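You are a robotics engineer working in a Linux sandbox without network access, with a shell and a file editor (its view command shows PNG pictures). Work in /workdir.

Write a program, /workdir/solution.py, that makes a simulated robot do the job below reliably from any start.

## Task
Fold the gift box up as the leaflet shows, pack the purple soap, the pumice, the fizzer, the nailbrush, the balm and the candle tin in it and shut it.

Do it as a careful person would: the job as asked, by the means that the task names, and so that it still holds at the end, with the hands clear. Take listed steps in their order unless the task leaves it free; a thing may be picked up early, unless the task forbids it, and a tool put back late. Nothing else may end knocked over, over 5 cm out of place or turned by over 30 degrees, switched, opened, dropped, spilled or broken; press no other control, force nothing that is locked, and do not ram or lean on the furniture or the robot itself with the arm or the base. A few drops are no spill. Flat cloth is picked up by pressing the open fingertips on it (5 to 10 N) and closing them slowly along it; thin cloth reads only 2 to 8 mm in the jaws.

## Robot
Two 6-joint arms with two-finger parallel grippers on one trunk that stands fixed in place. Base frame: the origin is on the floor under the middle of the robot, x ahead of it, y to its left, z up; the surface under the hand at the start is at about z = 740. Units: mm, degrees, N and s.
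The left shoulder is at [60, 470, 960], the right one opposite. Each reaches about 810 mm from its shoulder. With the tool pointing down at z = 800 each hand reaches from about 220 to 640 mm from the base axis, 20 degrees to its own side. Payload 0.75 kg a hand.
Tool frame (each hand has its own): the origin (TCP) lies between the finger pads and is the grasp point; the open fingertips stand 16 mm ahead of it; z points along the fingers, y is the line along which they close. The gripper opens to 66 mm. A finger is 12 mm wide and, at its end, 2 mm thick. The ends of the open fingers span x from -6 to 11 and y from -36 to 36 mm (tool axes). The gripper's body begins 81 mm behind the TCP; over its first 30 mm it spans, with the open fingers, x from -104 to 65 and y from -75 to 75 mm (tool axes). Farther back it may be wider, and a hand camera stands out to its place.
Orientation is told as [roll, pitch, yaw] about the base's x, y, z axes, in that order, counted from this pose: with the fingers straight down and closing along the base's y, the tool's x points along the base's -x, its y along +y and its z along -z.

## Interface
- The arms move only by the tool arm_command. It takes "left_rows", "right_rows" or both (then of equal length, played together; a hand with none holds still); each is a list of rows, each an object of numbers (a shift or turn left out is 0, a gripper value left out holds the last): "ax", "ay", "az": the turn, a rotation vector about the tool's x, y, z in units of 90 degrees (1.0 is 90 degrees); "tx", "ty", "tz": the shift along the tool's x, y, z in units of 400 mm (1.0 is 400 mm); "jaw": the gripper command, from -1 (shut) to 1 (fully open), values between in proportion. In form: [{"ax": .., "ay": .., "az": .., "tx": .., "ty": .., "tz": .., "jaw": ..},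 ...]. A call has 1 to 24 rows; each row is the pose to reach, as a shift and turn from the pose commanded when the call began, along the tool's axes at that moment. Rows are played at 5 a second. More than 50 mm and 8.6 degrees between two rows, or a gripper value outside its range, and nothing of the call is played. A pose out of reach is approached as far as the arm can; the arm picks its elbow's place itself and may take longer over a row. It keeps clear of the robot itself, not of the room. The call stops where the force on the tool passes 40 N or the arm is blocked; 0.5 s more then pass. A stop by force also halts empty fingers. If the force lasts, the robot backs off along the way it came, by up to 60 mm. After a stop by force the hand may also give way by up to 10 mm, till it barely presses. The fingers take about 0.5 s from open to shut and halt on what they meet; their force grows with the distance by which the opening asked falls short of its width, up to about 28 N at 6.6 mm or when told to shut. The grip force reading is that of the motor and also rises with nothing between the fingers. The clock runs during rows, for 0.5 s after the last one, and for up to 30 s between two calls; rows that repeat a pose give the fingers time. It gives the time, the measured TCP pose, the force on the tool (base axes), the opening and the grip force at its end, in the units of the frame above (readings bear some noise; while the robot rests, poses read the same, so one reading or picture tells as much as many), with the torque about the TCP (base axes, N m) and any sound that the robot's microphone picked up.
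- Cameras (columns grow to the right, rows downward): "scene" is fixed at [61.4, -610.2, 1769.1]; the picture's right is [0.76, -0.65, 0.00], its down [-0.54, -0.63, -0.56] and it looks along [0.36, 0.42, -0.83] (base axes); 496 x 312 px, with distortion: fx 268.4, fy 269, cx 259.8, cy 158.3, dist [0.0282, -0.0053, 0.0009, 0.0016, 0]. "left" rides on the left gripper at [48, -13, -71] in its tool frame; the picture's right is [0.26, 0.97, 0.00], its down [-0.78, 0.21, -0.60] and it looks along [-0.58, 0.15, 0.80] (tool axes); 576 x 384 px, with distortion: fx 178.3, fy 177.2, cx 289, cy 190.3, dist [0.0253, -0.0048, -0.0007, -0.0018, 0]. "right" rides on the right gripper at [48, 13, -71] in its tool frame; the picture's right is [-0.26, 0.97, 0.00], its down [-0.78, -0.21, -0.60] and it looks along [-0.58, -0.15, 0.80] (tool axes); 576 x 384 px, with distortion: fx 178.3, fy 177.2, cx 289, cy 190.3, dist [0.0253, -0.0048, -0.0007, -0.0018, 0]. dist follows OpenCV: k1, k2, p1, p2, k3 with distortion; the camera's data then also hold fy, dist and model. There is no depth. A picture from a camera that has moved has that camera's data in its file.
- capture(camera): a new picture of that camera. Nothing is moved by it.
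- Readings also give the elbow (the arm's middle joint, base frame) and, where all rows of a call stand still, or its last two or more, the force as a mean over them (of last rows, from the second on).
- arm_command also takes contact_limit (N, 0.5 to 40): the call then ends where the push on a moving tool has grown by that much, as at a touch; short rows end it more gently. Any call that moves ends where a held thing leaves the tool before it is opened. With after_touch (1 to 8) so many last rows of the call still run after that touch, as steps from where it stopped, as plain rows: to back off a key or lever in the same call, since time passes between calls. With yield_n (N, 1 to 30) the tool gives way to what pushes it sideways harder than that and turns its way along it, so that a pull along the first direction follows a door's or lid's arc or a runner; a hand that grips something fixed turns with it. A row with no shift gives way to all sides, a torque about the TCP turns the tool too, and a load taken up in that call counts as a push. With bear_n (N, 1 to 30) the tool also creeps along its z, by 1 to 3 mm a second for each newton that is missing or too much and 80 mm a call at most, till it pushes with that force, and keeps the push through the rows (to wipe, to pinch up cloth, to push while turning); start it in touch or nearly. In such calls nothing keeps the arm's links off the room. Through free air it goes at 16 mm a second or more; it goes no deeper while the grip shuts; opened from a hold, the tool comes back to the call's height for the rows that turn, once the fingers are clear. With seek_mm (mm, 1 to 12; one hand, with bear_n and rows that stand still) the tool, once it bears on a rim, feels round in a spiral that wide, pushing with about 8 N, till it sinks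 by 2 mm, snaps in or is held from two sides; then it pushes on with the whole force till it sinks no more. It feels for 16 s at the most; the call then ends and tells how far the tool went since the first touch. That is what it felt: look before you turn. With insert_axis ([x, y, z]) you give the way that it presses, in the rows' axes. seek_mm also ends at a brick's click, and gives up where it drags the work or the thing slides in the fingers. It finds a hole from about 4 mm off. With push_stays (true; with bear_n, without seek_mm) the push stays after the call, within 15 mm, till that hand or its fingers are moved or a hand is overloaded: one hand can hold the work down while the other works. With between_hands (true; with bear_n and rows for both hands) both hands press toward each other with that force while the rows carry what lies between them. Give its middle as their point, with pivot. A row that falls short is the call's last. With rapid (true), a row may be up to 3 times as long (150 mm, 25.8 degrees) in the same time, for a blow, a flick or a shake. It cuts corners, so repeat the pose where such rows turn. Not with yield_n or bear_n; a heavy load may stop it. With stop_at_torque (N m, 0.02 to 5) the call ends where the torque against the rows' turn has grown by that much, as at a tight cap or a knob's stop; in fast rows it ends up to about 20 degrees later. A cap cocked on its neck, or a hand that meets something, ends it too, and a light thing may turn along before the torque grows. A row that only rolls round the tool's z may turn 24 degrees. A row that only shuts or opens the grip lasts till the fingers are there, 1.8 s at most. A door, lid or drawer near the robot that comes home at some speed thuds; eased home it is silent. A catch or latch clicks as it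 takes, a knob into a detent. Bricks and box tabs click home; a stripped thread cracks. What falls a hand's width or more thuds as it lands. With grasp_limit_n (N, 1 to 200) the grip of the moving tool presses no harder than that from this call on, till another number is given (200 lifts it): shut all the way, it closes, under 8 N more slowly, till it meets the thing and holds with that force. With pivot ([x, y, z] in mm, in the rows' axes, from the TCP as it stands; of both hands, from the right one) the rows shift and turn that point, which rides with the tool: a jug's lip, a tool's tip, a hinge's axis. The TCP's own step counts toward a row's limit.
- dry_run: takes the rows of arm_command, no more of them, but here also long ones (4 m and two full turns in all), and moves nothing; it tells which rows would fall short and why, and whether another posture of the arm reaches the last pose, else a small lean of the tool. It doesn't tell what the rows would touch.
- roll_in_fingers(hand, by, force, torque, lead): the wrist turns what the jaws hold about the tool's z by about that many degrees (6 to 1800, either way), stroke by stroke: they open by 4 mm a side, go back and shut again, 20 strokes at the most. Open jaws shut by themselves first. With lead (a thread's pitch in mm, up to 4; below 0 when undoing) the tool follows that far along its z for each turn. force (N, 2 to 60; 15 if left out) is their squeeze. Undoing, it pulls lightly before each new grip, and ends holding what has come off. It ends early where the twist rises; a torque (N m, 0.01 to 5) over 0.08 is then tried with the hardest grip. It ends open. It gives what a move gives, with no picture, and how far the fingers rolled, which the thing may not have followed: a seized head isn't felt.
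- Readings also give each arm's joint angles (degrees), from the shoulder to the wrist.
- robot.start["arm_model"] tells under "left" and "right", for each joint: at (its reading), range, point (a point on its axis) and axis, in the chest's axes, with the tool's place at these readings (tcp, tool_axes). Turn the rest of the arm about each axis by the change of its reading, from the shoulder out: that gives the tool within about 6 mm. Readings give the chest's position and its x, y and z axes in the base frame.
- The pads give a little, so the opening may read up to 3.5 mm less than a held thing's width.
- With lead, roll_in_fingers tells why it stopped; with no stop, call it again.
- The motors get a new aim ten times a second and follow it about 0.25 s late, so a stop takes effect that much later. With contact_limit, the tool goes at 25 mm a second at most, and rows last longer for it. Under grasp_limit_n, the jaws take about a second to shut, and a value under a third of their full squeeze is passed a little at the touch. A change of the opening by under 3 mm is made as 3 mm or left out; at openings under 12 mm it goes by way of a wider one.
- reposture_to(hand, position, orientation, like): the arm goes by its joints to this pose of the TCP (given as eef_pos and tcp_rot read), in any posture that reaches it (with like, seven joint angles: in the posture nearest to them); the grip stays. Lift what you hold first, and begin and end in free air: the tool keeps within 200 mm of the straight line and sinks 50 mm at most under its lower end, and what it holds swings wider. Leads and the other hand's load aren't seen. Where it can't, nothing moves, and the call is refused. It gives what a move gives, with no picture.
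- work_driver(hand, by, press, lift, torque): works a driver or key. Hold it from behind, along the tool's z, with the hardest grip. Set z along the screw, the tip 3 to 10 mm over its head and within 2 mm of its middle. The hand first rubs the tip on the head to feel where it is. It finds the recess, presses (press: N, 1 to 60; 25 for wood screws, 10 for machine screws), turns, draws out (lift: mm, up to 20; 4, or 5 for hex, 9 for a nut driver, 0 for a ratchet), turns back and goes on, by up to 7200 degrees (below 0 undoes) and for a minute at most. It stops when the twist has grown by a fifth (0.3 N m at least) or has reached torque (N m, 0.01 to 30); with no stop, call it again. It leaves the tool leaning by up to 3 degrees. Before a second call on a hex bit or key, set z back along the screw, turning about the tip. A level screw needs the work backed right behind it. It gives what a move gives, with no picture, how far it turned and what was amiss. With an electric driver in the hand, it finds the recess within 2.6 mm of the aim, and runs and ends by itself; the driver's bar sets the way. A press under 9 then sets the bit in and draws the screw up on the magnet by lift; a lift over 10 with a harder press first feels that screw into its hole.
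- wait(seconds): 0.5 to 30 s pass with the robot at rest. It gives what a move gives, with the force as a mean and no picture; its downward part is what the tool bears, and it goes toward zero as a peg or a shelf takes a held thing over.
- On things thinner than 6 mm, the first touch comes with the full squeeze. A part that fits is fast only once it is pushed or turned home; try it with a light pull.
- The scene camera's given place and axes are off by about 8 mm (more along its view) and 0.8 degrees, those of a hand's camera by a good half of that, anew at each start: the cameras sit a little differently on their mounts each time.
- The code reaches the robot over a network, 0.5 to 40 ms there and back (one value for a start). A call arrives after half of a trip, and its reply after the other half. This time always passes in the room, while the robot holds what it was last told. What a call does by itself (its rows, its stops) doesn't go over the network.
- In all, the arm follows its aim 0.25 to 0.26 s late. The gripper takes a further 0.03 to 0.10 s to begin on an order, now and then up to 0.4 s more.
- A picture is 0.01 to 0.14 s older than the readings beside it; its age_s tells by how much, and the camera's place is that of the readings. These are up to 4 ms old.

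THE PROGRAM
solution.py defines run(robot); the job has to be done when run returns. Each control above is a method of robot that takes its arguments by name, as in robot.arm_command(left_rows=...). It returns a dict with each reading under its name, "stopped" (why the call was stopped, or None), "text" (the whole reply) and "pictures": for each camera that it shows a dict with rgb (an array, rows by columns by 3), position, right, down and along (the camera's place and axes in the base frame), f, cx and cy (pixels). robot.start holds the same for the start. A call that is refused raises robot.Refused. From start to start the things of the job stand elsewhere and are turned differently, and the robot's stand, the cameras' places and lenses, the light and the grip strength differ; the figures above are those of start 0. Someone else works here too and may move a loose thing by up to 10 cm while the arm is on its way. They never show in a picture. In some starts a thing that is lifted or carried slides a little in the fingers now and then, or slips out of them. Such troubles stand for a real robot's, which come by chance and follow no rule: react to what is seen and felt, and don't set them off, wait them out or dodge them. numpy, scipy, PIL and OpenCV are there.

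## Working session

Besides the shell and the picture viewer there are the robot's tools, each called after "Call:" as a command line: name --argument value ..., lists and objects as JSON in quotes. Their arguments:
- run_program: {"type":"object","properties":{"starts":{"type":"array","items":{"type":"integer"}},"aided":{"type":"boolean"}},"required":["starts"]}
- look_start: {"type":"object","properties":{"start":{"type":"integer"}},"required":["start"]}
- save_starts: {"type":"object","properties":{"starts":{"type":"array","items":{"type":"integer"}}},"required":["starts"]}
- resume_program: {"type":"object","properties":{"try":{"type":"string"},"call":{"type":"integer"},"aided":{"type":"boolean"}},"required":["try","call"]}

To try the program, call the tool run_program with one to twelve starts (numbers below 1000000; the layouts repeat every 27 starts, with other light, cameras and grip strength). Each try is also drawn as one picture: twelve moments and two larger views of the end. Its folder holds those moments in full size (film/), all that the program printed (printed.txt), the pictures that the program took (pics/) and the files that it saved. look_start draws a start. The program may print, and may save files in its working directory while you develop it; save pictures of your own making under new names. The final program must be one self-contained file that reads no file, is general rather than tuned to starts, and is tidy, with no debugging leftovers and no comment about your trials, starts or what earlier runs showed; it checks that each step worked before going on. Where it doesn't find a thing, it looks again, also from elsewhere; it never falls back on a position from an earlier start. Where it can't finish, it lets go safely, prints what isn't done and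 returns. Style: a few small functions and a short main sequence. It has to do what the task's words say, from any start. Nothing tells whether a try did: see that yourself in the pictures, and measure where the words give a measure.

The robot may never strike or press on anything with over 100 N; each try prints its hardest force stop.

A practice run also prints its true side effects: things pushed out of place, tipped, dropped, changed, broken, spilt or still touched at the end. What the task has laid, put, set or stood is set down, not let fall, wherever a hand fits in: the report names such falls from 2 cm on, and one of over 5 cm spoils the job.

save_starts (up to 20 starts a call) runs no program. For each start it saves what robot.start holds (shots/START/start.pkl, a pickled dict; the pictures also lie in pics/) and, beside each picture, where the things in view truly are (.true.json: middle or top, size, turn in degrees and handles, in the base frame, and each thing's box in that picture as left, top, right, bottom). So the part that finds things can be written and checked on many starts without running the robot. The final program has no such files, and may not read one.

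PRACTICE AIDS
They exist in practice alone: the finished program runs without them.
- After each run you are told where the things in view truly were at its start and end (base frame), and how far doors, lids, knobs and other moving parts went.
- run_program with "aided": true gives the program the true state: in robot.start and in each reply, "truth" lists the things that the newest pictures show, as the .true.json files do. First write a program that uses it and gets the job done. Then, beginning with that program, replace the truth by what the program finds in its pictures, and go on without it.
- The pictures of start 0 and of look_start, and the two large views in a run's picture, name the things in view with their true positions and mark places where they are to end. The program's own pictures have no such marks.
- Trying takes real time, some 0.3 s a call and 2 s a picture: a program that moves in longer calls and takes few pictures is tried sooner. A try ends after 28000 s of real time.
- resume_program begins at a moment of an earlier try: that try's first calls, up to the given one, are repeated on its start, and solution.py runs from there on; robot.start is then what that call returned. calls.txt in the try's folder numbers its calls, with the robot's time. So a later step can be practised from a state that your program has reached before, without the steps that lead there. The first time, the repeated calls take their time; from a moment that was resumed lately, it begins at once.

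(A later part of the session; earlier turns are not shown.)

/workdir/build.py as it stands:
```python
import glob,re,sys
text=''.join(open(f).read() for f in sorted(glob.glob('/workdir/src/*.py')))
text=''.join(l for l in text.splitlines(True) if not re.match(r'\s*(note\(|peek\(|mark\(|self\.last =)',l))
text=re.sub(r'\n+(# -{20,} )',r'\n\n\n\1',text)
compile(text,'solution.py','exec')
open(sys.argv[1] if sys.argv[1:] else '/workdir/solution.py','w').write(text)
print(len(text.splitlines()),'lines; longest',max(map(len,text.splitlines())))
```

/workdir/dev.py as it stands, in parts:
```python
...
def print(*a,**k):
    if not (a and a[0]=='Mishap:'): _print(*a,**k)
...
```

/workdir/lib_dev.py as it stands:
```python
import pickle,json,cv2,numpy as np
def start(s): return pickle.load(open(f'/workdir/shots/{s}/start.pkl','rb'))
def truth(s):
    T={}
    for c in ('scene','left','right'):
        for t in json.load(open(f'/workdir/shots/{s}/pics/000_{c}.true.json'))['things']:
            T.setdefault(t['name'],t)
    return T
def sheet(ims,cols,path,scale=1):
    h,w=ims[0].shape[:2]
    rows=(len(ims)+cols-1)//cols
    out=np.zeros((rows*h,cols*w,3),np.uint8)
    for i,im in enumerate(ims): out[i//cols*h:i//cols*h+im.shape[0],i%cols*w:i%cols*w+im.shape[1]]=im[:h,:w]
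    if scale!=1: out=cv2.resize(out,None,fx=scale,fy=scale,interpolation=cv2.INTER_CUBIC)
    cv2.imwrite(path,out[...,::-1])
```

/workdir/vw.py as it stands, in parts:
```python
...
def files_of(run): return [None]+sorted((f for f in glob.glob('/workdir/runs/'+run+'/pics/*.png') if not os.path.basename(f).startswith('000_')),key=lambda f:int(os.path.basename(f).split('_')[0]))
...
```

View /workdir/runs/088_start423/film.png

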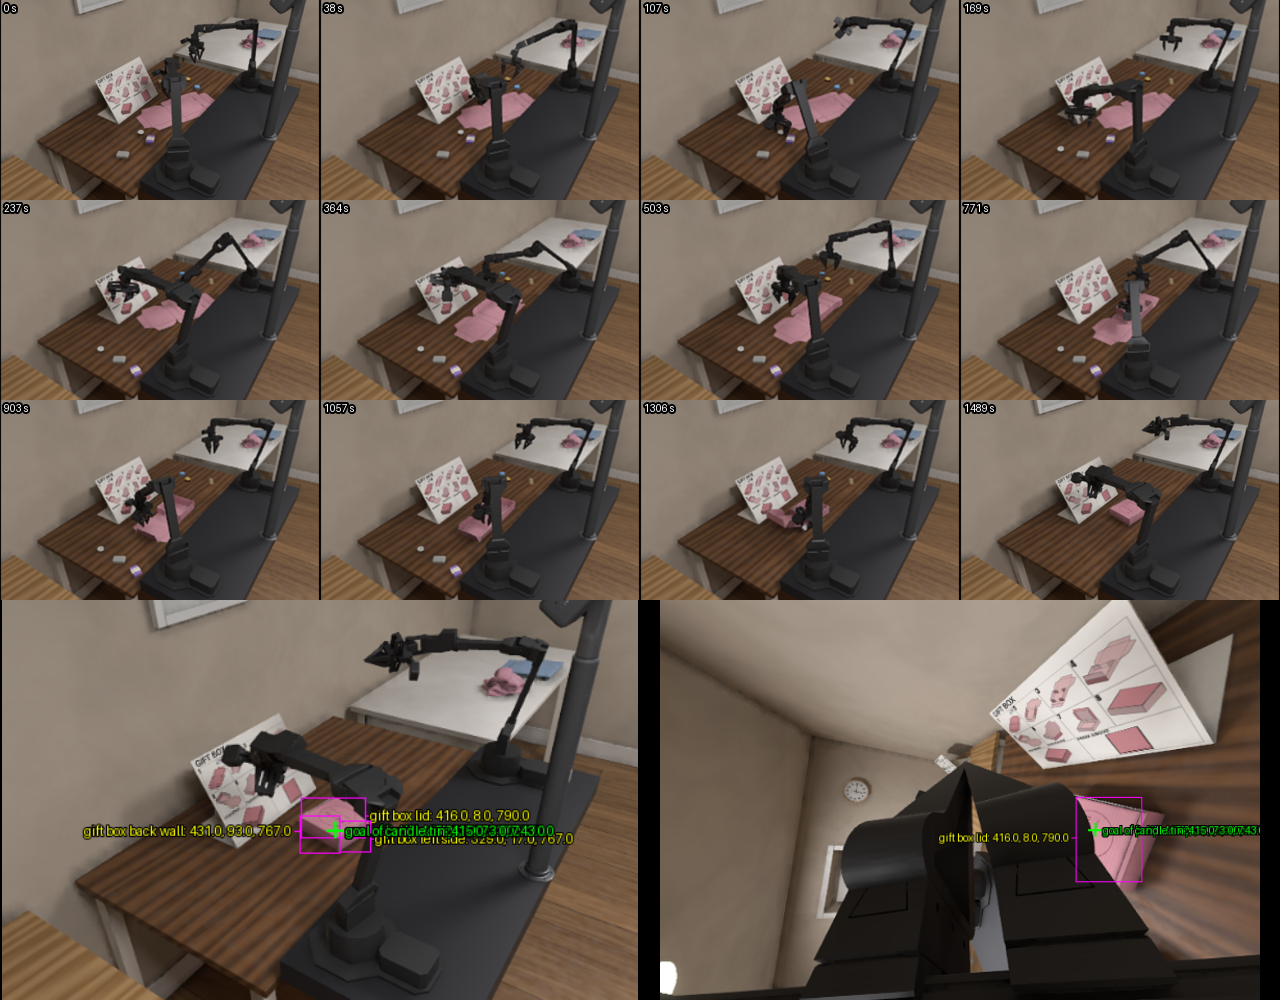

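```bash
cd /workdir && ls runs/088_start401/pics | grep png | tail -12; tail -75 runs/088_start401/calls.txt | cut -c1-150; cat vw.py
```

```text
805_right.png
814_right.png
821_right.png
832_right.png
841_right.png
848_right.png
863_left.png
864_right.png
868_left.png
869_right.png
873_left.png
874_right.png
740 1284.2 s arm_command
741 1285.3 s arm_command
742 1287.3 s arm_command
743 1288.7 s arm_command
744 1294.0 s arm_command
745 1298.3 s arm_command
746 1298.3 s capture
747 1299.5 s arm_command
748 1300.7 s arm_command
749 1301.6 s arm_command
750 1302.5 s arm_command
751 1303.4 s arm_command
752 1305.0 s arm_command
753 1306.5 s arm_command
754 1307.6 s arm_command
755 1307.6 s capture
756 1313.1 s arm_command
757 1314.8 s arm_command
758 1315.5 s reposture_to
759 1317.7 s arm_command
760 1318.5 s reposture_to
761 1319.8 s arm_command
762 1319.8 s capture
763 1321.2 s arm_command
764 1322.1 s arm_command
765 1323.4 s arm_command
766 1324.5 s arm_command
767 1325.6 s arm_command
768 1327.2 s arm_command
769 1328.5 s arm_command
770 1333.8 s arm_command
771 1337.2 s arm_command
772 1337.2 s capture
773 1338.5 s arm_command
774 1339.7 s arm_command
775 1340.6 s arm_command
776 1341.5 s arm_command
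777 1342.4 s arm_command
778 1343.9 s arm_command
779 1345.5 s arm_command
780 1346.6 s arm_command
781 1346.6 s capture
782 1352.0 s arm_command
783 1353.6 s arm_command
784 1354.3 s reposture_to
785 1359.7 s arm_command
786 1363.1 s arm_command
787 1365.2 s arm_command
788 1365.2 s capture
789 1368.3 s arm_command
790 1373.6 s arm_command
791 1375.2 s arm_command
792 1376.9 s arm_command
793 1378.5 s arm_command
794 1380.8 s arm_command
795 1383.1 s arm_command
796 1384.8 s arm_command
797 1386.0 s arm_command
798 1386.9 s arm_command
799 1389.4 s wait
800 1392.0 s arm_command
801 1393.1 s arm_command
802 1394.6 s arm_command
803 1394.6 s capture
804 1394.6 s capture
805 1401.2 s arm_command
806 1404.8 s arm_command
807 1405.8 s wait
808 1405.8 s capture
809 1406.3 s capture
810 1409.1 s arm_command
811 1410.2 s wait
812 1410.2 s capture
813 1410.2 s capture
814 1411.8 s arm_command
"""vw.py run picture-numbers [cols scale]"""
import sys,glob,os
from lib_dev import *
def files_of(run): return [None]+sorted((f for f in glob.glob('/workdir/runs/'+run+'/pics/*.png') if not os.path.basename(f).startswith('000_')),key=lambda f:int(os.path.basename(f).split('_')[0]))
if __name__=='__main__':
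  ims=[]
  for part in sys.argv[1].split('+'):
    run,ix=part.split(':');F=files_of(run if '_' in run else run.replace('.','_start'))
    for i in eval('['+ix+']'):
      im=cv2.rotate(cv2.imread(F[i])[...,::-1],cv2.ROTATE_180)
      im=(255*(im/255.)**.8).astype(np.uint8);cv2.putText(im,'%s #%d %s'%(run,i,os.path.basename(F[i])[:-4]),(5,378),0,.6,(255,255,0),1);ims.append(im)
  sheet(ims,int(sys.argv[2]) if len(sys.argv)>2 else 3,'v/a.png',float(sys.argv[3]) if len(sys.argv)>3 else 0.75)
```

```bash
cd /workdir && cat > inbox.py <<'EOF'
"""inbox.py NNN : the picture after the last thing was packed, and the last picture, of each start of a run"""
import sys,glob,os,cv2,numpy as np
from lib_dev import sheet
from vw import files_of
ims=[]
for d in sorted(glob.glob('/workdir/runs/%s_start*'%sys.argv[1])):
    run=os.path.basename(d);F=files_of(run)
    calls=[l.split()[-1] for l in open(d+'/calls.txt') if l[0].isdigit()]
    w=max(i for i,c in enumerate(calls[:-1]) if c=='wait' and calls[i+1]!='capture')
    n=sum(c=='capture' for c in calls[:w])
    im=cv2.rotate(cv2.imread(F[n-1])[...,::-1],cv2.ROTATE_180)
    im=(255*(im/255.)**.8).astype(np.uint8);cv2.putText(im,run,(5,378),0,.7,(255,255,0),2);ims.append(im)
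sheet(ims,3,'v/a.png',0.75)
EOF
python3 inbox.py 088
```

```text
(no output)
```

View /workdir/v/a.png

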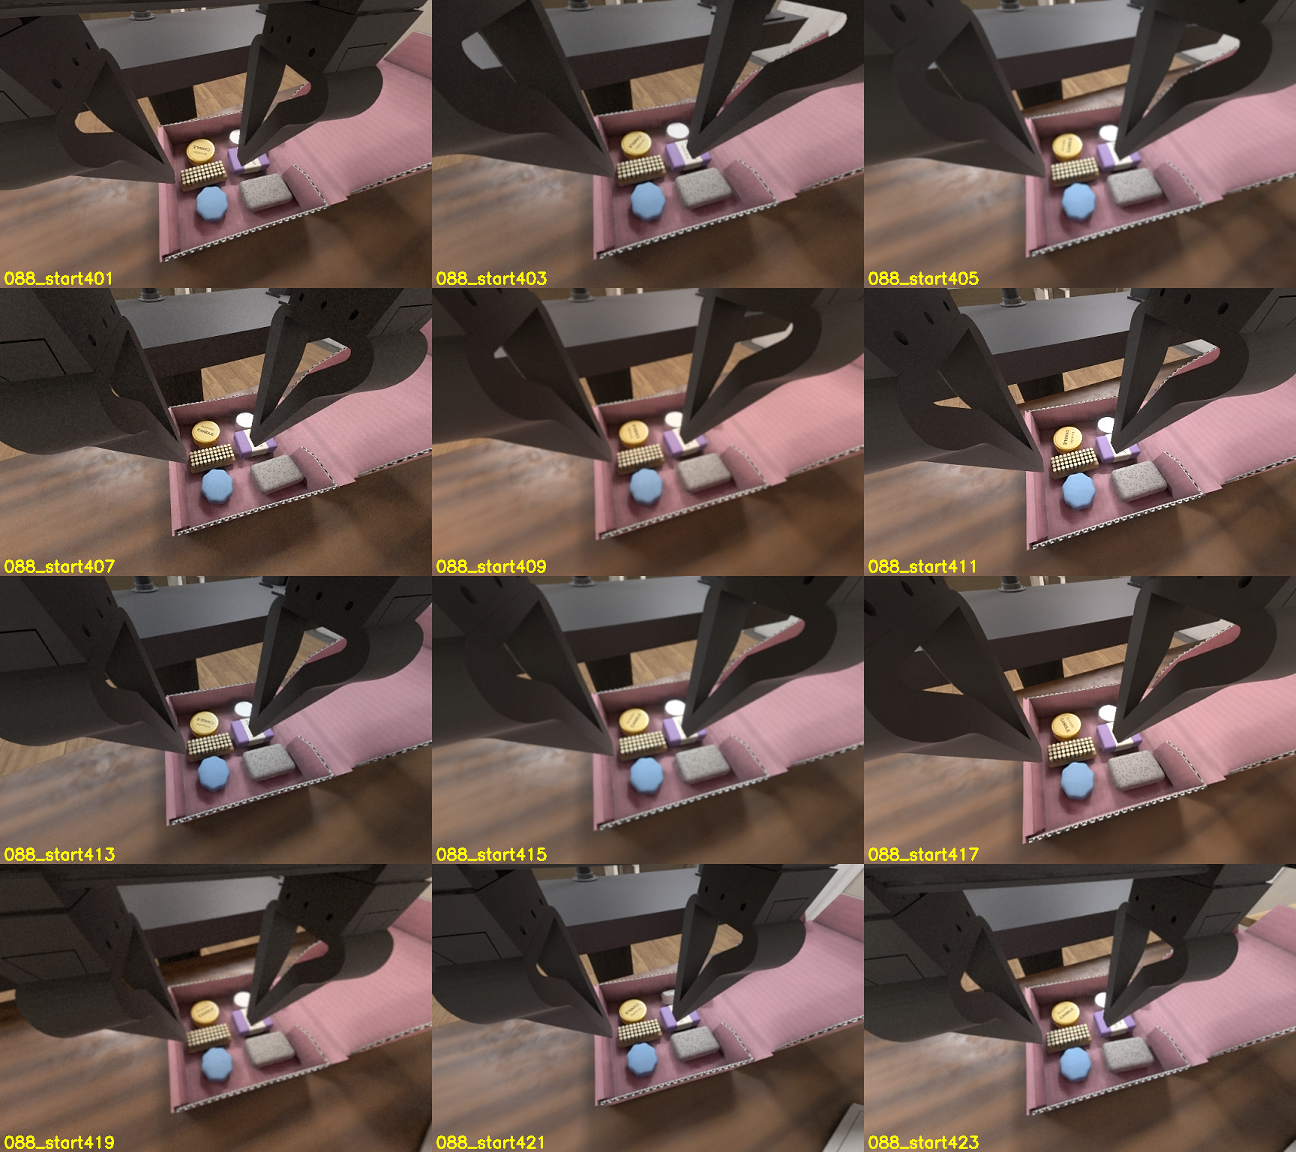

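```bash
cd /workdir && cat > seq.py <<'EOF'
"""seq.py run : the captures of a run with call number and time"""
import sys,os
from vw import files_of
run=sys.argv[1].replace('.','_start');F=files_of(run);n=0;out=[]
for l in open('runs/'+run+'/calls.txt'):
    p=l.split()
    if p[-1]=='capture':
        n+=1;out.append('#%d c%s %ds %s'%(n,p[0],float(p[1]),os.path.basename(F[n]).split('_')[1][0]))
print('; '.join(out[int(sys.argv[2]) if len(sys.argv)>2 else 0:]))
EOF
mv seq.py caps.py; python3 caps.py 088.421; head -3 runs/088_start421/calls.txt; cat dev.py
```

```text
#1 c5 5s l; #2 c6 5s r; #3 c9 8s l; #4 c10 8s r; #5 c13 9s l; #6 c14 10s r; #7 c17 12s l; #8 c18 12s r; #9 c21 15s l; #10 c22 15s r; #11 c25 19s l; #12 c26 19s r; #13 c29 24s l; #14 c30 24s r; #15 c34 29s l; #16 c35 29s r; #17 c38 33s l; #18 c39 33s r; #19 c42 38s l; #20 c43 38s r; #21 c46 43s l; #22 c47 43s r; #23 c51 51s l; #24 c52 51s r; #25 c55 69s l; #26 c73 99s r; #27 c93 137s l; #28 c111 166s l; #29 c133 195s r; #30 c147 220s r; #31 c153 229s r; #32 c162 246s r; #33 c165 249s r; #34 c176 270s r; #35 c190 295s r; #36 c196 301s l; #37 c199 305s r; #38 c209 328s r; #39 c217 352s r; #40 c222 362s l; #41 c225 367s r; #42 c234 387s r; #43 c242 408s r; #44 c245 414s l; #45 c246 414s r; #46 c249 421s r; #47 c263 447s r; #48 c266 449s r; #49 c271 458s l; #50 c272 458s r; #51 c275 463s l; #52 c278 467s r; #53 c286 479s r; #54 c291 491s r; #55 c295 495s l; #56 c305 521s l; #57 c306 521s r; #58 c308 525s r; #59 c312 529s l; #60 c322 556s l; #61 c323 556s r; #62 c325 561s l; #63 c329 565s r; #64 c339 592s l; #65 c340 592s r; #66 c342 596s l; #67 c346 600s r; #68 c356 626s l; #69 c357 626s r; #70 c360 629s l; #71 c361 629s r; #72 c365 639s r; #73 c373 650s r; #74 c376 658s l; #75 c380 663s r; #76 c406 722s l; #77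 c408 724s l; #78 c417 737s l; #79 c418 737s r; #80 c425 748s l; #81 c438 772s l; #82 c441 774s l; #83 c451 795s l; #84 c454 800s l; #85 c463 815s l; #86 c468 820s l; #87 c469 820s r; #88 c472 824s l; #89 c473 825s r; #90 c476 828s l; #91 c489 853s l; #92 c492 856s l; #93 c506 881s l; #94 c511 885s l; #95 c520 906s l; #96 c528 926s l; #97 c531 930s l; #98 c535 935s l; #99 c545 957s l; #100 c548 961s l; #101 c549 961s r; #102 c552 966s l; #103 c560 986s l; #104 c563 992s l; #105 c564 992s r; #106 c567 997s l; #107 c576 1017s l; #108 c583 1034s l; #109 c586 1039s l; #110 c588 1043s r; #111 c592 1047s l; #112 c599 1063s l; #113 c608 1086s l; #114 c609 1086s r; #115 c615 1098s l; #116 c622 1109s r; #117 c630 1122s r; #118 c634 1129s l; #119 c638 1138s l; #120 c648 1157s l; #121 c657 1166s l; #122 c662 1176s l; #123 c672 1195s l; #124 c681 1204s l; #125 c686 1214s l; #126 c697 1237s l; #127 c705 1245s l; #128 c711 1259s r; #129 c721 1276s r; #130 c730 1285s r; #131 c736 1294s r; #132 c746 1312s r; #133 c755 1321s r; #134 c760 1332s r; #135 c770 1345s r; #136 c773 1348s r; #137 c783 1366s r; #138 c792 1375s r; #139 c798 1392s r; #140 c813 1422s l; #141 c814 1422s r; #142 c818 1433s l
1 0.8 s reposture_to
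2 1.5 s reposture_to
3 4.2 s arm_command
"""dev harness: loads src/*.py into one namespace, logs belief against truth"""
import glob,pickle,sys,time,copy,traceback,os
import numpy as np
np.set_printoptions(precision=1,suppress=True,linewidth=250)
SPY=None
def short(a):
    if isinstance(a,np.ndarray) and a.shape==(4,4): return '(%.0f,%.0f,%.0f)'%(a[0,3],a[1,3],heading(a[:3,0]))
    if isinstance(a,(float,np.floating)): return '%.2f'%a if abs(a)<1 else '%.0f'%a
    if isinstance(a,(tuple,list)): return '('+','.join(map(short,a))+')'
    return str(a)
_print=print
def print(*a,**k):
    if not (a and a[0]=='Mishap:'): _print(*a,**k)
def note(*a):
    if SPY: SPY.say(' '.join(map(short,a)))
for f in sorted(glob.glob(os.environ.get('SRC','/workdir/src')+'/*.py')): exec(compile(open(f).read(),f,'exec'))
TRUE={'front wall':'front','wall top':'rim','inner wall':'inner','back wall':'back','lid':'lid','lid flap':'flap'}
for a,m in (('left','-'),('right','+')):
    TRUE.update({a+' side':'side'+m,a+' lid wing':'wing'+m,a+' back ear':'back ear'+m,a+' front ear':'front ear'+m})
def abbr(k): return k.replace('front ear','fe').replace('back ear','be').replace('side','s').replace('wing','w')
def dump(job):
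    r=job.rig
    return pickle.dumps(dict(arms={k:a.__dict__ for k,a in r.arms.items()},rig=dict(ceiling=r.ceiling,clicks=r.clicks),box=job.box.__dict__,belief=dict(x=job.belief.x,cover=job.belief.cover,rivals=[tuple(r) for r in job.belief.rivals]),job={k:{n:tuple(i) for n,i in v.items()} if k=='shapes' else v for k,v in job.__dict__.items() if k not in('rig','box','belief')}))
def restore(job,b,table=None):
    d=pickle.loads(b)
    for k,a in d['arms'].items(): job.rig.arms[k].__dict__.update(a)
    job.rig.__dict__.update(d['rig']);job.box.__dict__.update(d['box']);job.belief.__dict__.update(d['belief']);job.__dict__.update(d['job'])
    job.belief.rivals=[Rival(*r) for r in d['belief'].get('rivals',[(job.belief.x,job.belief.cover)])]
    job.shapes={k:Item(*v) for k,v in job.__dict__.get('shapes',ITEMS).items()}
    if table: job.rig.table=Table.__new__(Table);job.rig.table.__dict__.update(table)
class Spy:
    def __init__(s,robot):
        s._r=robot;s.start=robot.start;s.Refused=getattr(robot,'Refused',Exception);s.n=0;s.marks={};s.fits=[];s.things={};s.ang={};s.fresh=set();s.trace=[];s.clock=0;s.job=None;s.npic=0;s.f=open('log.txt','w');s.last='';s.take(robot.start)
    def say(s,t): s.f.write('%4d %4.0f %s\n'%(s.n,s.clock,t));s.f.flush()
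    def take(s,r):
        if 'clock' in r: s.clock=r['clock']
        if r.get('truth'):
            s.fresh=set()
            for t in r['truth']:
                n=t['name'].replace('gift box ','');s.things[n]=t;s.fresh.add(TRUE.get(n,n))
                if n in TRUE: s.ang[TRUE[n]]=t["now"]
        for l in r.get('text','').split('\n'):
            if 'heard' in l: s.say('! '+l[:150])
    def __getattr__(s,name):
        def call(**kw):
            r=getattr(s._r,name)(**kw);s.n+=1;s.take(r)
            if 'clock' in r and s.job: s.trace.append((s.n,name,{k:np.r_[a.aim,a.bias,a.offset,a.flex] for k,a in s.job.rig.arms.items()},{k:v for k,v in r.items() if k not in('pictures','truth','text')}))
            if name=='capture':
                s.npic+=1;c=kw['camera'];r['pictures'][c]['index']=s.npic;p=r['pictures'][c]
                s.shots[s.npic]=dict(cam=c,call=s.n,shot={k:v for k,v in p.items() if k!='rgb'},ang=dict(s.ang),fresh=set(s.fresh),things=dict(s.things),state=dump(s.job))
            return r
        return call
    def place(s):
        b=s.things.get('gift box');return on_table(*b['centre'][:2],b['yaw']) if b else np.eye(4)
    def truth(s):
        b=s.things.get('gift box',{})
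        return '%s%s%s '%('' if 'gift box' in s.fresh else '?',short(s.place()),' tilt%s'%b['tilt'] if b.get('tilt') else '')+' '.join('%s=%.0f'%(abbr(k),v) for k,v in s.ang.items() if abs(v)>1.5 and k in s.fresh)
    def save(s):
        t=s.job.rig.table
        pickle.dump(dict(marks=s.marks,table=t and t.__dict__),open('states.pkl','wb'));pickle.dump(dict(shots=s.shots,fits=s.fits,trace=s.trace),open('log.pkl','wb'))
def mark(job,what):
    s=SPY;s.marks[s.n]=(what,dump(job),dict(s.ang),dict(s.things));s.last=what
    s.say('== %s | box %s %s'%(what,short(job.box.place),' '.join('%s=%.0f'%(abbr(k),v) for k,v in job.box.angle.items() if abs(v)>1.5)))
def load(arm,tip): return np.linalg.lstsq(arm.compliance(arm.q,tip),arm.aim+arm.bias-arm.q,rcond=None)[0]
def peek(job,side,tag):
    s=SPY;s.capture(camera=side);a=job.rig.arms[side];F=s.place();tip=fingertip()
    s.say('peek %s #%d %s | %s p%s e%s L%s w%.1f'%(tag,s.npic,s.truth(),side,tf(inv(F)@a.now(),tip).round(0),F[:3,:3].T@(tf(a.now(),tip)-tf(a.goal(),tip)),F[:3,:3].T@load(a,tip),a.width))
_fit=Belief.fit
def fit(B,picture,fingers=False):
    s=SPY
    if not s: return _fit(B,picture,fingers)
    before=dump(s.job);ok=_fit(B,picture,fingers);i=picture.shot.get('index',0);who=sys._getframe(1).f_code.co_name
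    s.fits.append(dict(index=i,state=before,fingers=fingers,ok=ok,who=who,after=dump(s.job)))
    e=s.shots[i];b=e['things'].get('gift box');sd=np.sqrt(np.diag(B.cover));o='fit %s #%d %s %s%s %s'%(who,i,picture.arm.side[0],'ok' if ok else 'BAD',' BAFFLED'*int(B.baffled),max(B.last)[1:])
    if not fingers and b:
        T=on_table(*b['centre'][:2],b['yaw']);o+=' err%s%s%s'%(short(on_table(*(B.box.place-T)[:2,3],B.box.yaw()-b['yaw'])),'' if 'gift box' in e['fresh'] else '?',' tilt%s'%b['tilt'] if b.get('tilt') else '')
        for k in NAMES[1:]:
            d=B.box.angle[k]-e['ang'].get(k,0)
            if k in s.job.creases or (abs(d)>4 and k in e['fresh']): o+=' %s=%.0f~%.1f/%.0f%s'%(abbr(k),B.box.angle[k],sd[B.ANGLES+NAMES.index(k)-1],e['ang'].get(k,0),'' if k in e['fresh'] else '?')
    if len(B.rivals)>1 and s.job.creases: o+=' R'+' '.join('%.0f:%.0f'%(r.x[B.ANGLES+NAMES.index(s.job.creases[0])-1],r.tally-B.rivals[0].tally) for r in B.rivals[1:])
    s.say(o);return ok
Belief.fit=fit
_spot=Job.spot
def spot(job,name,pictures,*least):
    global note
    keep=note;seen=[];note=lambda *a:seen.append(a) if a[0]=='spot' else keep(*a)
    try: ok=_spot(job,name,pictures,*least)
    finally: note=keep
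    s=SPY;t=s.things.get(name);b=max([a for a in seen if not ok or a[3] is job.items[name]],key=lambda a:a[2])
    s.say('spot %s %s %.2f %s #%d true %s%s%s'%(name,'ok' if ok else 'BAD',b[2],short(b[3]),s.npic,t and short(on_table(*t['centre'][:2],t['yaw'])),'' if name in s.fresh else '?',t and ' z%.0f tilt%s'%(t['centre'][2],t.get('tilt'))))
    return ok
Job.spot=spot
def session(steps=None,resume=None):
    def run(robot):
        global SPY
        s=SPY=Spy(robot);s.shots={}
        if resume: s.start=dict(s.start,pictures=pickle.load(open('/workdir/shots/0/start.pkl','rb'))['pictures'])
        job=s.job=Job(s);t0=time.process_time()
        if resume and resume[0]:
            d=pickle.load(open('/workdir/runs/%s/states.pkl'%resume[0],'rb'));s.n=resume[1];what,b,ang,things=d['marks'][max(k for k in d['marks'] if k<=s.n)];restore(job,b,d['table']);s.ang={**ang,**s.ang};s.things={**things,**s.things}
            if s.n not in d['marks']:
                for n,_,A,_ in pickle.load(open('/workdir/runs/%s/log.pkl'%resume[0],'rb'))['trace']:
                    for k,a in job.rig.arms.items():
                        if n<=s.n: a.aim,a.bias,a.offset,a.flex=A[k].reshape(4,6);a.told=a.command();a.jaw=s.start[k+'_width']
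            clicks=job.rig.clicks;job.rig.read(s.start);job.rig.clicks=clicks
        try:
            for step in steps or STEPS: step(job)
            print('DONE',end=' ')
        except Exception as e:
            s.say(traceback.format_exc()[-900:]);print('FAILED at',s.last,':',repr(e)[:100],end=' ')
        try: steps or job.rig.free();steps or job.rig.travel()
        except Exception as e: s.say(repr(e))
        print('t=%.0f cpu=%.0f'%(s.clock,time.process_time()-t0));s.save()
    return run
```

```bash
cd /workdir && python3 caps.py 088.415 60; python3 vw.py 088.421:125,126,127,133,138,139,140,141,142 3 0.75
```

```text
#61 c312 517s r; #62 c315 522s l; #63 c318 526s r; #64 c326 540s r; #65 c330 551s r; #66 c334 555s l; #67 c344 582s l; #68 c345 582s r; #69 c347 586s r; #70 c351 590s l; #71 c361 617s l; #72 c362 617s r; #73 c364 622s l; #74 c368 627s r; #75 c378 653s l; #76 c379 653s r; #77 c381 657s l; #78 c385 661s r; #79 c395 687s l; #80 c396 687s r; #81 c399 690s l; #82 c400 690s r; #83 c405 701s r; #84 c413 713s r; #85 c416 722s l; #86 c420 727s r; #87 c445 784s l; #88 c447 786s l; #89 c456 799s l; #90 c457 799s r; #91 c463 810s l; #92 c477 835s l; #93 c482 838s l; #94 c492 860s l; #95 c495 866s l; #96 c505 882s l; #97 c519 907s l; #98 c524 912s l; #99 c538 937s l; #100 c544 943s l; #101 c554 966s l; #102 c562 985s l; #103 c566 990s l; #104 c569 995s l; #105 c579 1017s l; #106 c587 1038s l; #107 c590 1044s l; #108 c594 1054s r; #109 c598 1058s l; #110 c605 1074s l; #111 c614 1096s l; #112 c615 1096s r; #113 c620 1108s l; #114 c626 1120s r; #115 c634 1133s r; #116 c638 1140s l; #117 c639 1141s r; #118 c642 1146s l; #119 c652 1166s l; #120 c661 1175s l; #121 c666 1184s l; #122 c676 1202s l; #123 c685 1212s l; #124 c690 1222s l; #125 c701 1244s l; #126 c709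 1252s l; #127 c716 1266s r; #128 c725 1280s r; #129 c734 1290s r; #130 c739 1298s r; #131 c749 1316s r; #132 c758 1325s r; #133 c763 1337s r; #134 c773 1355s r; #135 c782 1364s r; #136 c788 1382s r; #137 c803 1412s l; #138 c804 1412s r; #139 c808 1423s l; #140 c809 1423s r; #141 c812 1428s l; #142 c813 1428s r
```

View /workdir/v/a.png

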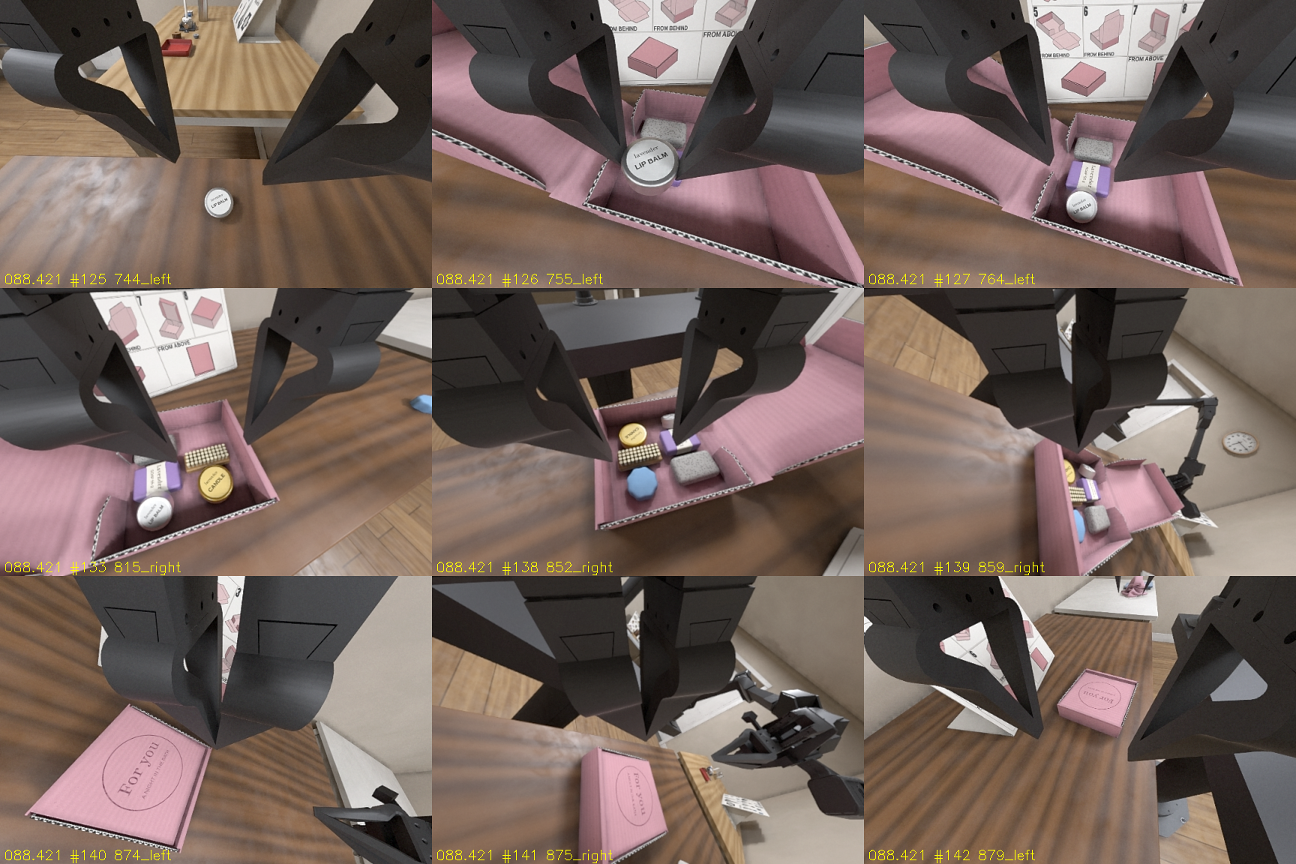

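```bash
cd /workdir && printf "exec(open('/workdir/dev.py').read())\nrun=session()\n" > solution.py; cat summ.py
```

```text
"""summ.py NNN: per start, the steps with their counts, and the troubles"""
import sys,glob,re,itertools
for d in sorted(glob.glob('runs/%s_start*'%sys.argv[1])):
    L=open(d+'/log.txt').read().split('\n');out=[];last=None
    for l in L:
        m=re.match(r' *(\d+) +(\d+) == (.*?) \|',l)
        if m:
            w=re.sub(r'fold (up|in) the |the |purple | wall| tin','',m[3]).replace('put aside ','p:').replace('pack ','k:').replace('front ear','fe').replace('back ear','be').replace('prise up a side','prise').replace('straighten blank','str')
            if w==last: out[-1][1]+=1
            else: out.append([w,1,''])
            last=w
        elif 'no room' in l and out: out[-1][2]+='c'
        elif 'TROUBLE' in l and out: out[-1][2]+='[%s %s]'%(l.split()[0],l.split('TROUBLE ')[1][:34])
        elif ' lever ' in l and out and int(re.search(r'lean (\d+)',l)[1])<=36: out[-1][2]+='x'
    print(d.split('_start')[1],' '.join(w+('*%d'%n if n>1 else '')+t for w,n,t in out if n>1 or t),'|',open(d+'/printed.txt').read().strip()[-70:])
```

Call:
run_program --starts '[415,421,423]' --aided true

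```text
start 415: the program ran to its end; ended at 1497 s after 876 calls; force stops 1, the hardest at 40 N; side effects: none; picture: runs/089_start415/film.png
truly, at the start (base frame, mm): gift box middle [456.0, -89.0, 741.0], turned 8.0 degrees; purple soap middle [501.0, 372.0, 750.0], turned -156.0 degrees; gift box inside top [456.0, -87.0, 743.0], turned 8.0 degrees; pumice middle [488.0, 516.0, 750.0], turned 12.0 degrees; fizzer middle [604.0, -409.0, 749.0], turned 9.0 degrees; nailbrush middle [362.0, -338.0, 751.0], turned 94.0 degrees; balm middle [638.0, 374.0, 749.0], turned 152.0 degrees; candle tin middle [643.0, -306.0, 749.0], turned -129.0 degrees; gift box left front ear middle [361.0, -221.0, 741.0], turned to -0.0 degrees (shut 90.0, open 0.0); gift box left side middle [345.0, -104.0, 741.0], turned to 0.0 degrees (shut 90.0, open 0.0); gift box left lid wing middle [324.0, 128.0, 741.0], turned to 0.0 degrees (shut 90.0, open 0.0); gift box front wall middle [472.0, -205.0, 741.0], turned to -0.0 degrees (shut 90.0, open 0.0); gift box wall top middle [476.0, -234.0, 741.0], turned to -0.0 degrees (shut 90.0, open 0.0); gift box lid middle [425.0, 138.0, 741.0], turned to 0.0 degrees (shut 90.0, open 0.0); gift box left back ear middle [330.0, 12.0, 741.0], turned to 0.0 degrees (shut 90.0, open 0.0); gift box inner wall middle [480.0, -262.0, 741.0], turned to 0.0 degrees (shut 90.0, open 0.0)
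truly, at the end (base frame, mm): gift box inside top [418.0, -3.0, 743.0], turned -10.0 degrees; gift box wall top middle [402.0, -92.0, 793.0], turned to 87.0 degrees (shut 90.0, open 0.0); gift box front wall middle [402.0, -95.0, 767.0], turned to 89.4 degrees (shut 90.0, open 0.0); gift box inner wall middle [403.0, -88.0, 768.0], turned to 92.2 degrees (shut 90.0, open 0.0); gift box back wall middle [433.0, 87.0, 767.0], turned to 87.6 degrees (shut 90.0, open 0.0)
truly, parts that move: gift box left front ear turns from 90 (shut) to 0 (open) degrees: -0 at the start, -45.4 to 153.8 on the way, 89.6 at the end; gift box left side turns from 90 (shut) to 0 (open) degrees: 0 at the start, 0 to 153.6 on the way, 89.6 at the end; gift box left lid wing turns from 90 (shut) to 0 (open) degrees: 0 at the start, 0 to 157.1 on the way, 90.8 at the end; gift box front wall turns from 90 (shut) to 0 (open) degrees: -0 at the start, -0.3 to 90.6 on the way, 89.4 at the end; gift box wall top turns from 90 (shut) to 0 (open) degrees: -0 at the start, -0.1 to 89 on the way, 87 at the end; gift box lid turns from 90 (shut) to 0 (open) degrees: 0 at the start, -1.9 to 93.9 on the way, 93.9 at the end; gift box left back ear turns from 90 (shut) to 0 (open) degrees: 0 at the start, -45.7 to 153.1 on the way, 89.5 at the end; gift box inner wall turns from 90 (shut) to 0 (open) degrees: 0 at the start, -0.1 to 131.1 on the way, 92.2 at the end
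DONE t=1497 cpu=58

start 421: the program ran to its end; ended at 1371 s after 797 calls; force stops 0; side effects: none; picture: runs/089_start421/film.png
truly, at the start (base frame, mm): gift box middle [425.0, -152.0, 741.0], turned 23.0 degrees; purple soap middle [484.0, 399.0, 750.0], turned -2.0 degrees; gift box inside top [424.0, -151.0, 743.0], turned 23.0 degrees; pumice middle [498.0, 288.0, 750.0], turned 104.0 degrees; fizzer middle [677.0, -356.0, 749.0], turned -52.0 degrees; nailbrush middle [473.0, -489.0, 751.0], turned -177.0 degrees; balm middle [684.0, 323.0, 749.0], turned 10.0 degrees; candle tin middle [587.0, -465.0, 749.0], turned 33.0 degrees; gift box lid middle [336.0, 59.0, 741.0], turned to 0.0 degrees (shut 90.0, open 0.0); gift box right lid wing middle [429.0, 102.0, 741.0], turned to 0.0 degrees (shut 90.0, open 0.0); gift box lid flap middle [295.0, 158.0, 741.0], turned to 0.0 degrees (shut 90.0, open 0.0); gift box left lid wing middle [241.0, 23.0, 741.0], turned to 0.0 degrees (shut 90.0, open 0.0); gift box back wall middle [380.0, -44.0, 741.0], turned to -0.0 degrees (shut 90.0, open 0.0); gift box right back ear middle [483.0, -1.0, 741.0], turned to 0.0 degrees (shut 90.0, open 0.0); gift box left back ear middle [276.0, -88.0, 741.0], turned to 0.0 degrees (shut 90.0, open 0.0); gift box right side middle [528.0, -109.0, 741.0], turned to 0.0 degrees (shut 90.0, open 0.0)
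truly, at the end (base frame, mm): gift box wall top middle [400.0, -79.0, 793.0], turned to 85.3 degrees (shut 90.0, open 0.0); gift box front wall middle [400.0, -82.0, 767.0], turned to 89.5 degrees (shut 90.0, open 0.0); gift box back wall middle [428.0, 100.0, 767.0], turned to 87.7 degrees (shut 90.0, open 0.0); gift box inner wall middle [401.0, -75.0, 768.0], turned to 93.9 degrees (shut 90.0, open 0.0)
truly, parts that move: gift box lid turns from 90 (shut) to 0 (open) degrees: 0 at the start, -1.3 to 94.5 on the way, 94.5 at the end; gift box right lid wing turns from 90 (shut) to 0 (open) degrees: 0 at the start, 0 to 161.5 on the way, 93.1 at the end; gift box lid flap turns from 90 (shut) to 0 (open) degrees: 0 at the start, 0 to 140.5 on the way, 85.3 at the end; gift box left lid wing turns from 90 (shut) to 0 (open) degrees: 0 at the start, 0 to 157.7 on the way, 90.9 at the end; gift box back wall turns from 90 (shut) to 0 (open) degrees: -0 at the start, -0.2 to 87.7 on the way, 87.7 at the end; gift box right back ear turns from 90 (shut) to 0 (open) degrees: 0 at the start, -29.2 to 154.4 on the way, 89.6 at the end; gift box left back ear turns from 90 (shut) to 0 (open) degrees: 0 at the start, -44.6 to 153.1 on the way, 89.5 at the end; gift box right side turns from 90 (shut) to 0 (open) degrees: 0 at the start, 0 to 149.1 on the way, 89.6 at the end
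DONE t=1371 cpu=50

start 423: the program ran to its end; ended at 1500 s after 855 calls; force stops 0; side effects: none; picture: runs/089_start423/film.png
truly, at the start (base frame, mm): gift box middle [355.0, -141.0, 741.0], turned -26.0 degrees; purple soap middle [362.0, 283.0, 750.0], turned 112.0 degrees; gift box inside top [356.0, -139.0, 743.0], turned -26.0 degrees; pumice middle [413.0, 460.0, 750.0], turned -154.0 degrees; fizzer middle [421.0, -385.0, 749.0], turned -157.0 degrees; nailbrush middle [686.0, -296.0, 751.0], turned -33.0 degrees; balm middle [444.0, 265.0, 749.0], turned 26.0 degrees; candle tin middle [540.0, -451.0, 749.0], turned -148.0 degrees; gift box left lid wing middle [367.0, 113.0, 741.0], turned to 0.0 degrees (shut 90.0, open 0.0); gift box left back ear middle [307.0, 14.0, 741.0], turned to 0.0 degrees (shut 90.0, open 0.0); gift box lid middle [457.0, 65.0, 741.0], turned to 0.0 degrees (shut 90.0, open 0.0); gift box back wall middle [407.0, -35.0, 741.0], turned to -0.0 degrees (shut 90.0, open 0.0); gift box right front ear middle [404.0, -296.0, 741.0], turned to -0.0 degrees (shut 90.0, open 0.0); gift box lid flap middle [504.0, 161.0, 741.0], turned to 0.0 degrees (shut 90.0, open 0.0); gift box front wall middle [303.0, -246.0, 741.0], turned to -0.0 degrees (shut 90.0, open 0.0); gift box wall top middle [291.0, -272.0, 741.0], turned to -0.0 degrees (shut 90.0, open 0.0)
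truly, at the end (base frame, mm): gift box inside top [409.0, 5.0, 743.0], turned -9.0 degrees; gift box wall top middle [395.0, -84.0, 793.0], turned to 88.1 degrees (shut 90.0, open 0.0); gift box back wall middle [424.0, 95.0, 767.0], turned to 87.7 degrees (shut 90.0, open 0.0); gift box front wall middle [394.0, -87.0, 767.0], turned to 89.4 degrees (shut 90.0, open 0.0)
truly, parts that move: gift box left lid wing turns from 90 (shut) to 0 (open) degrees: 0 at the start, 0 to 159.5 on the way, 90.7 at the end; gift box left back ear turns from 90 (shut) to 0 (open) degrees: 0 at the start, -44.1 to 152 on the way, 89.5 at the end; gift box lid turns from 90 (shut) to 0 (open) degrees: 0 at the start, -1.3 to 94.5 on the way, 94.5 at the end; gift box back wall turns from 90 (shut) to 0 (open) degrees: -0 at the start, -0.9 to 87.7 on the way, 87.7 at the end; gift box right front ear turns from 90 (shut) to 0 (open) degrees: -0 at the start, -31.2 to 153.9 on the way, 89.6 at the end; gift box lid flap turns from 90 (shut) to 0 (open) degrees: 0 at the start, 0 to 140.7 on the way, 85.3 at the end; gift box front wall turns from 90 (shut) to 0 (open) degrees: -0 at the start, -0.2 to 90.6 on the way, 89.4 at the end; gift box wall top turns from 90 (shut) to 0 (open) degrees: -0 at the start, -0.1 to 90.4 on the way, 88.1 at the end
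DONE t=1500 cpu=63
```

```bash
cd /workdir && python3 build.py; python3 summ.py 089; grep -n -B8 -A14 "force on the tool" runs/089_start415/log.txt | cut -c1-220; echo; echo 423 unaided; python3 caps.py 088.423 78 | cut -c1-900
```

```text
1886 lines; longest 147
415 prise*2[141 stopped in row 4 (right hand): the] str*2 side+*3x side-*2 be+*2c roll front*2c flap*2 wing+x wing+*2 wing-*2[608 the lid did not stay up] raise back[645 the box does not lie as it did] k:pumice*3c[661 the box does not lie as it did]c | DONE t=1497 cpu=58
421 side+*3x side-*2 be+*2c roll front*2c flap*2 wing+x wing+*2 wing-*2[601 the box does not lie as it did] k:pumice*2c | DONE t=1371 cpu=50
423 prisex side+*2 side-*2 be+*2c fe-*2c roll front*2c flap*2 wing+x wing+*2 wing-*2[645 the box does not lie as it did] k:pumice*2c | DONE t=1500 cpu=63
46- 112  156 == put aside nailbrush | box (454,-88,8) 
47- 112  156 score ((93,right))
48- 116  172 spot nailbrush ok 0.84 (361,-337,96) #28 true (362,-338,94) z751 tilt0
49- 122  179 take nailbrush right (90,0,0) level -0.8 w 28.9
50- 129  187 set right -4 short 3.1 w 29.2
51- 132  191 == prise up a side | box (454,-88,8) 
52- 132  191 score ((13,right))
53- 138  198 fit check #29 r ok (57, 5) err(-3,3,1) s-=1~1.6/0
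54: 141  202 TROUBLE stopped in row 4 (right hand): the force on the tool passed its limit at 40 N (the readings are from after the stop); the commanded pose is now the measured one
55- 145  207 fit review #30 r ok (64, 2) err(-4,4,0) s-=12~5.0/0 R6:-0
56- 150  213 fit review #31 l ok (88, 2) err(-4,2,0) s-=3~2.8/0 R5:-2
57- 151  213 fit review #32 r ok (86, 4) err(-4,1,0) s-=1~1.6/0 R2:-7
58- 151  213 == prise up a side | box (451,-87,8) 
59- 151  213 score ((13,right))
60- 154  218 fit check #33 r ok (61, 1) err(-3,3,0) s-=3~1.9/0
61- 161  233 lever side- right (30,24,-1) level 4.3 lean 48 w 48.8 drift -3.5 trim 0.0
62- 167  243 fit review #34 r ok (54, 3) err(-3,0,0)
63- 167  243 == straighten the blank | box (461,-88,6) s-=19
64- 167  243 score ((18,left),(30,right))
65- 172  254 fit check #35 r ok (70, 1) err(-2,3,0) s-=21~2.1/22
66- 176  263 stand side- right (0,0,1,17) level -0.6 w 4.3
67- 181  269 fit review #36 r ok (79, 2) err(-5,0,0) s-=43~2.1/40 R41:-1
68- 185  278 fit review #37 l ok (90, 3) err(-3,1,1) s-=41~1.1/40 R42:-1

423 unaided
#79 c411 745s r; #80 c419 757s r; #81 c423 766s l; #82 c427 771s r; #83 c452 827s l; #84 c454 828s l; #85 c463 842s l; #86 c464 842s r; #87 c471 854s l; #88 c485 878s l; #89 c490 882s l; #90 c500 903s l; #91 c503 908s l; #92 c513 925s l; #93 c527 951s l; #94 c532 956s l; #95 c546 980s l; #96 c551 984s l; #97 c560 1006s l; #98 c568 1025s l; #99 c571 1029s l; #100 c574 1035s l; #101 c584 1058s l; #102 c591 1074s l; #103 c594 1080s l; #104 c596 1084s r; #105 c600 1089s l; #106 c607 1104s l; #107 c617 1132s l; #108 c618 1132s r; #109 c623 1143s l; #110 c624 1144s r; #111 c627 1148s l; #112 c628 1148s r; #113 c631 1153s l; #114 c632 1153s r; #115 c635 1158s l; #116 c636 1158s r; #117 c639 1164s l; #118 c640 1164s r; #119 c644 1172s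 l; #120 c649 1179s r; #121 c657 1193s r; #122 c661 1200s l; #123 c662 1201s r; #124 c665 1206s l; #125 c675 1225s l; #126 c684 1235s l; #127 c689 1246s l; #128 c70
```

```bash
cd /workdir && grep -n -B14 -A12 "does not lie as it did" runs/089_start421/log.txt | cut -c1-240; grep -n -B5 -A5 "does not lie as it did" runs/089_start415/log.txt | cut -c1-240;  grep -n -B5 -A5 "does not lie as it did" runs/089_start423/log.txt | cut -c1-240
```

```text
215- 556  957 score ((30,left))
216- 561  972 ironed wing- left (0,0,1) [-39.5  -1.8  15. ]
217- 564  977 fit review #111 l ok (21, 1) err(-7,-3,-1) w-=91~8.2/91 R89:-0 80:-2 112:-8
218- 567  982 fit review #112 l ok (130, 15) err(-7,-3,-1) w-=92~0.7/91 R92:-1 91:-5 92:-10
219- 567  982 left gap inf room 30 20
220- 569  986 fit check #113 r ok (71, 1) err(-8,-4,-1) back=-0~2.0/-0?
221- 573  991 fit check #114 l ok (52, 9) err(-8,-3,-1) back=0~0.5/-0?
222- 580 1006 fit raise_back #115 l ok (58, 19) err(-8,-3,-1) back=12~1.3/14 R13:-0 13:-2
223- 580 1006 score ((9,left))
224- 590 1030 fit review #116 l BAD (18, 23) err(-8,-3,-1) back=12~9.1/14? R17:0 40:0
225- 590 1030 fit review #117 r ok (72, 1) err(-8,-5,-0) back=22~7.5/14? R18:-2 38:-2
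226- 595 1041 fit review #118 l ok (137, 7) err(-8,-4,-0) back=34~0.8/14? R34:-2 34:-6
227- 595 1041 score ((29,left),(30,right))
228- 601 1053 fit check #119 r BAD BAFFLED (57, 61) err(-8,-4,-0) s-=90~2.2/89
229: 601 1053 TROUBLE the box does not lie as it did
230- 605 1057 fit review #120 r ok (97, 31) err(-7,-6,-0) s-=91~1.9/89 R90:-0
231- 605 1057 == pack pumice | box (386,-50,3) front=86 rim=86 inner=91 back=35 flap=78 s+=89 w+=93 be+=90 fe+=90 s-=91 w-=93 be-=86 fe-=89
232- 605 1057 no room no hand gets there
233- 607 1061 score ((28,left),(30,right))
234- 612 1065 fit check #121 r ok (92, 26) err(-9,-5,-0) s-=92~1.7/89
235- 615 1070 stand side- right (0,0,1,22) level 0.0 w 2.0
236- 620 1078 fit review #122 r ok (104, 26) err(-7,-6,0) s-=92~1.9/89 R92:-3
237- 620 1078 == pack pumice | box (404,4,-9) front=87 rim=86 inner=91 back=34 flap=78 s+=88 w+=93 be+=90 fe+=90 s-=92 w-=94 be-=86 fe-=89
238- 620 1078 score ((10,left))
239- 623 1084 spot pumice ok 0.82 (379,489,129) #123 true (377,493,133) z750 tilt0
240- 629 1092 take pumice left (-90,0,0) level -2.9 w 41.6
241- 633 1102 fit pack #124 l ok (33, 0) err(-9,-6,-0)
240- 629 1099 score ((30,left))
241- 640 1127 fit review #125 l ok (40, 0) err(-1,2,-0) back=35~1.1/20? R35:-1 35:-1
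242- 640 1127 fit review #126 r ok (41, 11) err(-3,-0,-1) back=35~1.0/20? fe+=80~3.1/90 R35:-0 35:-2
243- 640 1127 score ((28,left),(30,right))
244- 645 1135 fit check #127 r BAD BAFFLED (48, 55) err(-3,-0,-1) s-=89~2.7/90
245: 645 1135 TROUBLE the box does not lie as it did
246- 649 1140 fit review #128 r BAD (84, 52) err(-3,-0,-1) s-=89~9.4/90 R89:0
247- 652 1144 fit review #129 l ok (92, 11) err(-4,4,-0) s-=91~2.2/90? R91:-0
248- 653 1144 fit review #130 r ok (48, 9) err(-3,1,-0) inner=98~5.5/92 s-=90~2.0/90? R91:-4
249- 653 1144 == pack pumice | box (383,-59,1) front=86 rim=91 inner=98 back=35 flap=79 s+=89 w+=91 be+=90 fe+=80 s-=90 w-=92 be-=89 fe-=88
250- 653 1144 no room no hand gets there
251- 657 1151 score ((28,left),(30,right))
252- 661 1156 fit check #131 r BAD BAFFLED (46, 60) err(-3,1,-0) inner=98~5.5/92 s-=90~2.8/90
253: 661 1156 TROUBLE the box does not lie as it did
254- 665 1160 fit review #132 r BAD (87, 52) err(-3,1,-0) inner=98~5.8/92 s-=90~9.4/90 R90:0
255- 668 1163 fit review #133 l ok (92, 12) err(-4,3,-0) inner=98~5.8/92 s-=91~2.2/90? R91:-1
256- 669 1163 fit review #134 r ok (42, 9) err(-3,2,-0) inner=98~5.6/92 s-=90~1.9/90? R90:-1
257- 669 1163 == pack pumice | box (383,-58,1) front=86 rim=91 inner=98 back=35 flap=80 s+=89 w+=92 be+=90 fe+=80 s-=90 w-=92 be-=89 fe-=88
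258- 669 1163 no room no hand gets there
241- 634 1131 fit review #118 l BAD (13, 25) err(-4,1,-1) front=84~3.7/89 back=14~9.1/15? R17:0 40:0
242- 634 1131 fit review #119 r ok (48, 1) err(-6,1,-1) front=84~3.7/89 back=14~9.1/15? R17:0 40:0
243- 639 1142 fit review #120 l ok (116, 20) err(-6,-2,-1) back=34~0.8/15? R34:-2 34:-3
244- 639 1142 score ((28,left),(30,right))
245- 645 1154 fit check #121 r BAD BAFFLED (46, 71) err(-6,-2,-1) s-=90~2.4/89
246: 645 1154 TROUBLE the box does not lie as it did
247- 649 1158 fit review #122 r ok (96, 31) err(-5,-1,-1) s-=92~2.6/89 R92:-0
248- 652 1164 fit review #123 l ok (77, 21) err(-6,-0,-1) s-=91~1.8/89? R91:-0
249- 652 1164 == pack pumice | box (383,-54,1) front=87 rim=86 inner=92 back=34 flap=80 s+=90 w+=93 be+=88 fe+=91 s-=91 w-=92 be-=87 fe-=88
250- 652 1164 no room no hand gets there
251- 656 1170 score ((28,left),(30,right))
```

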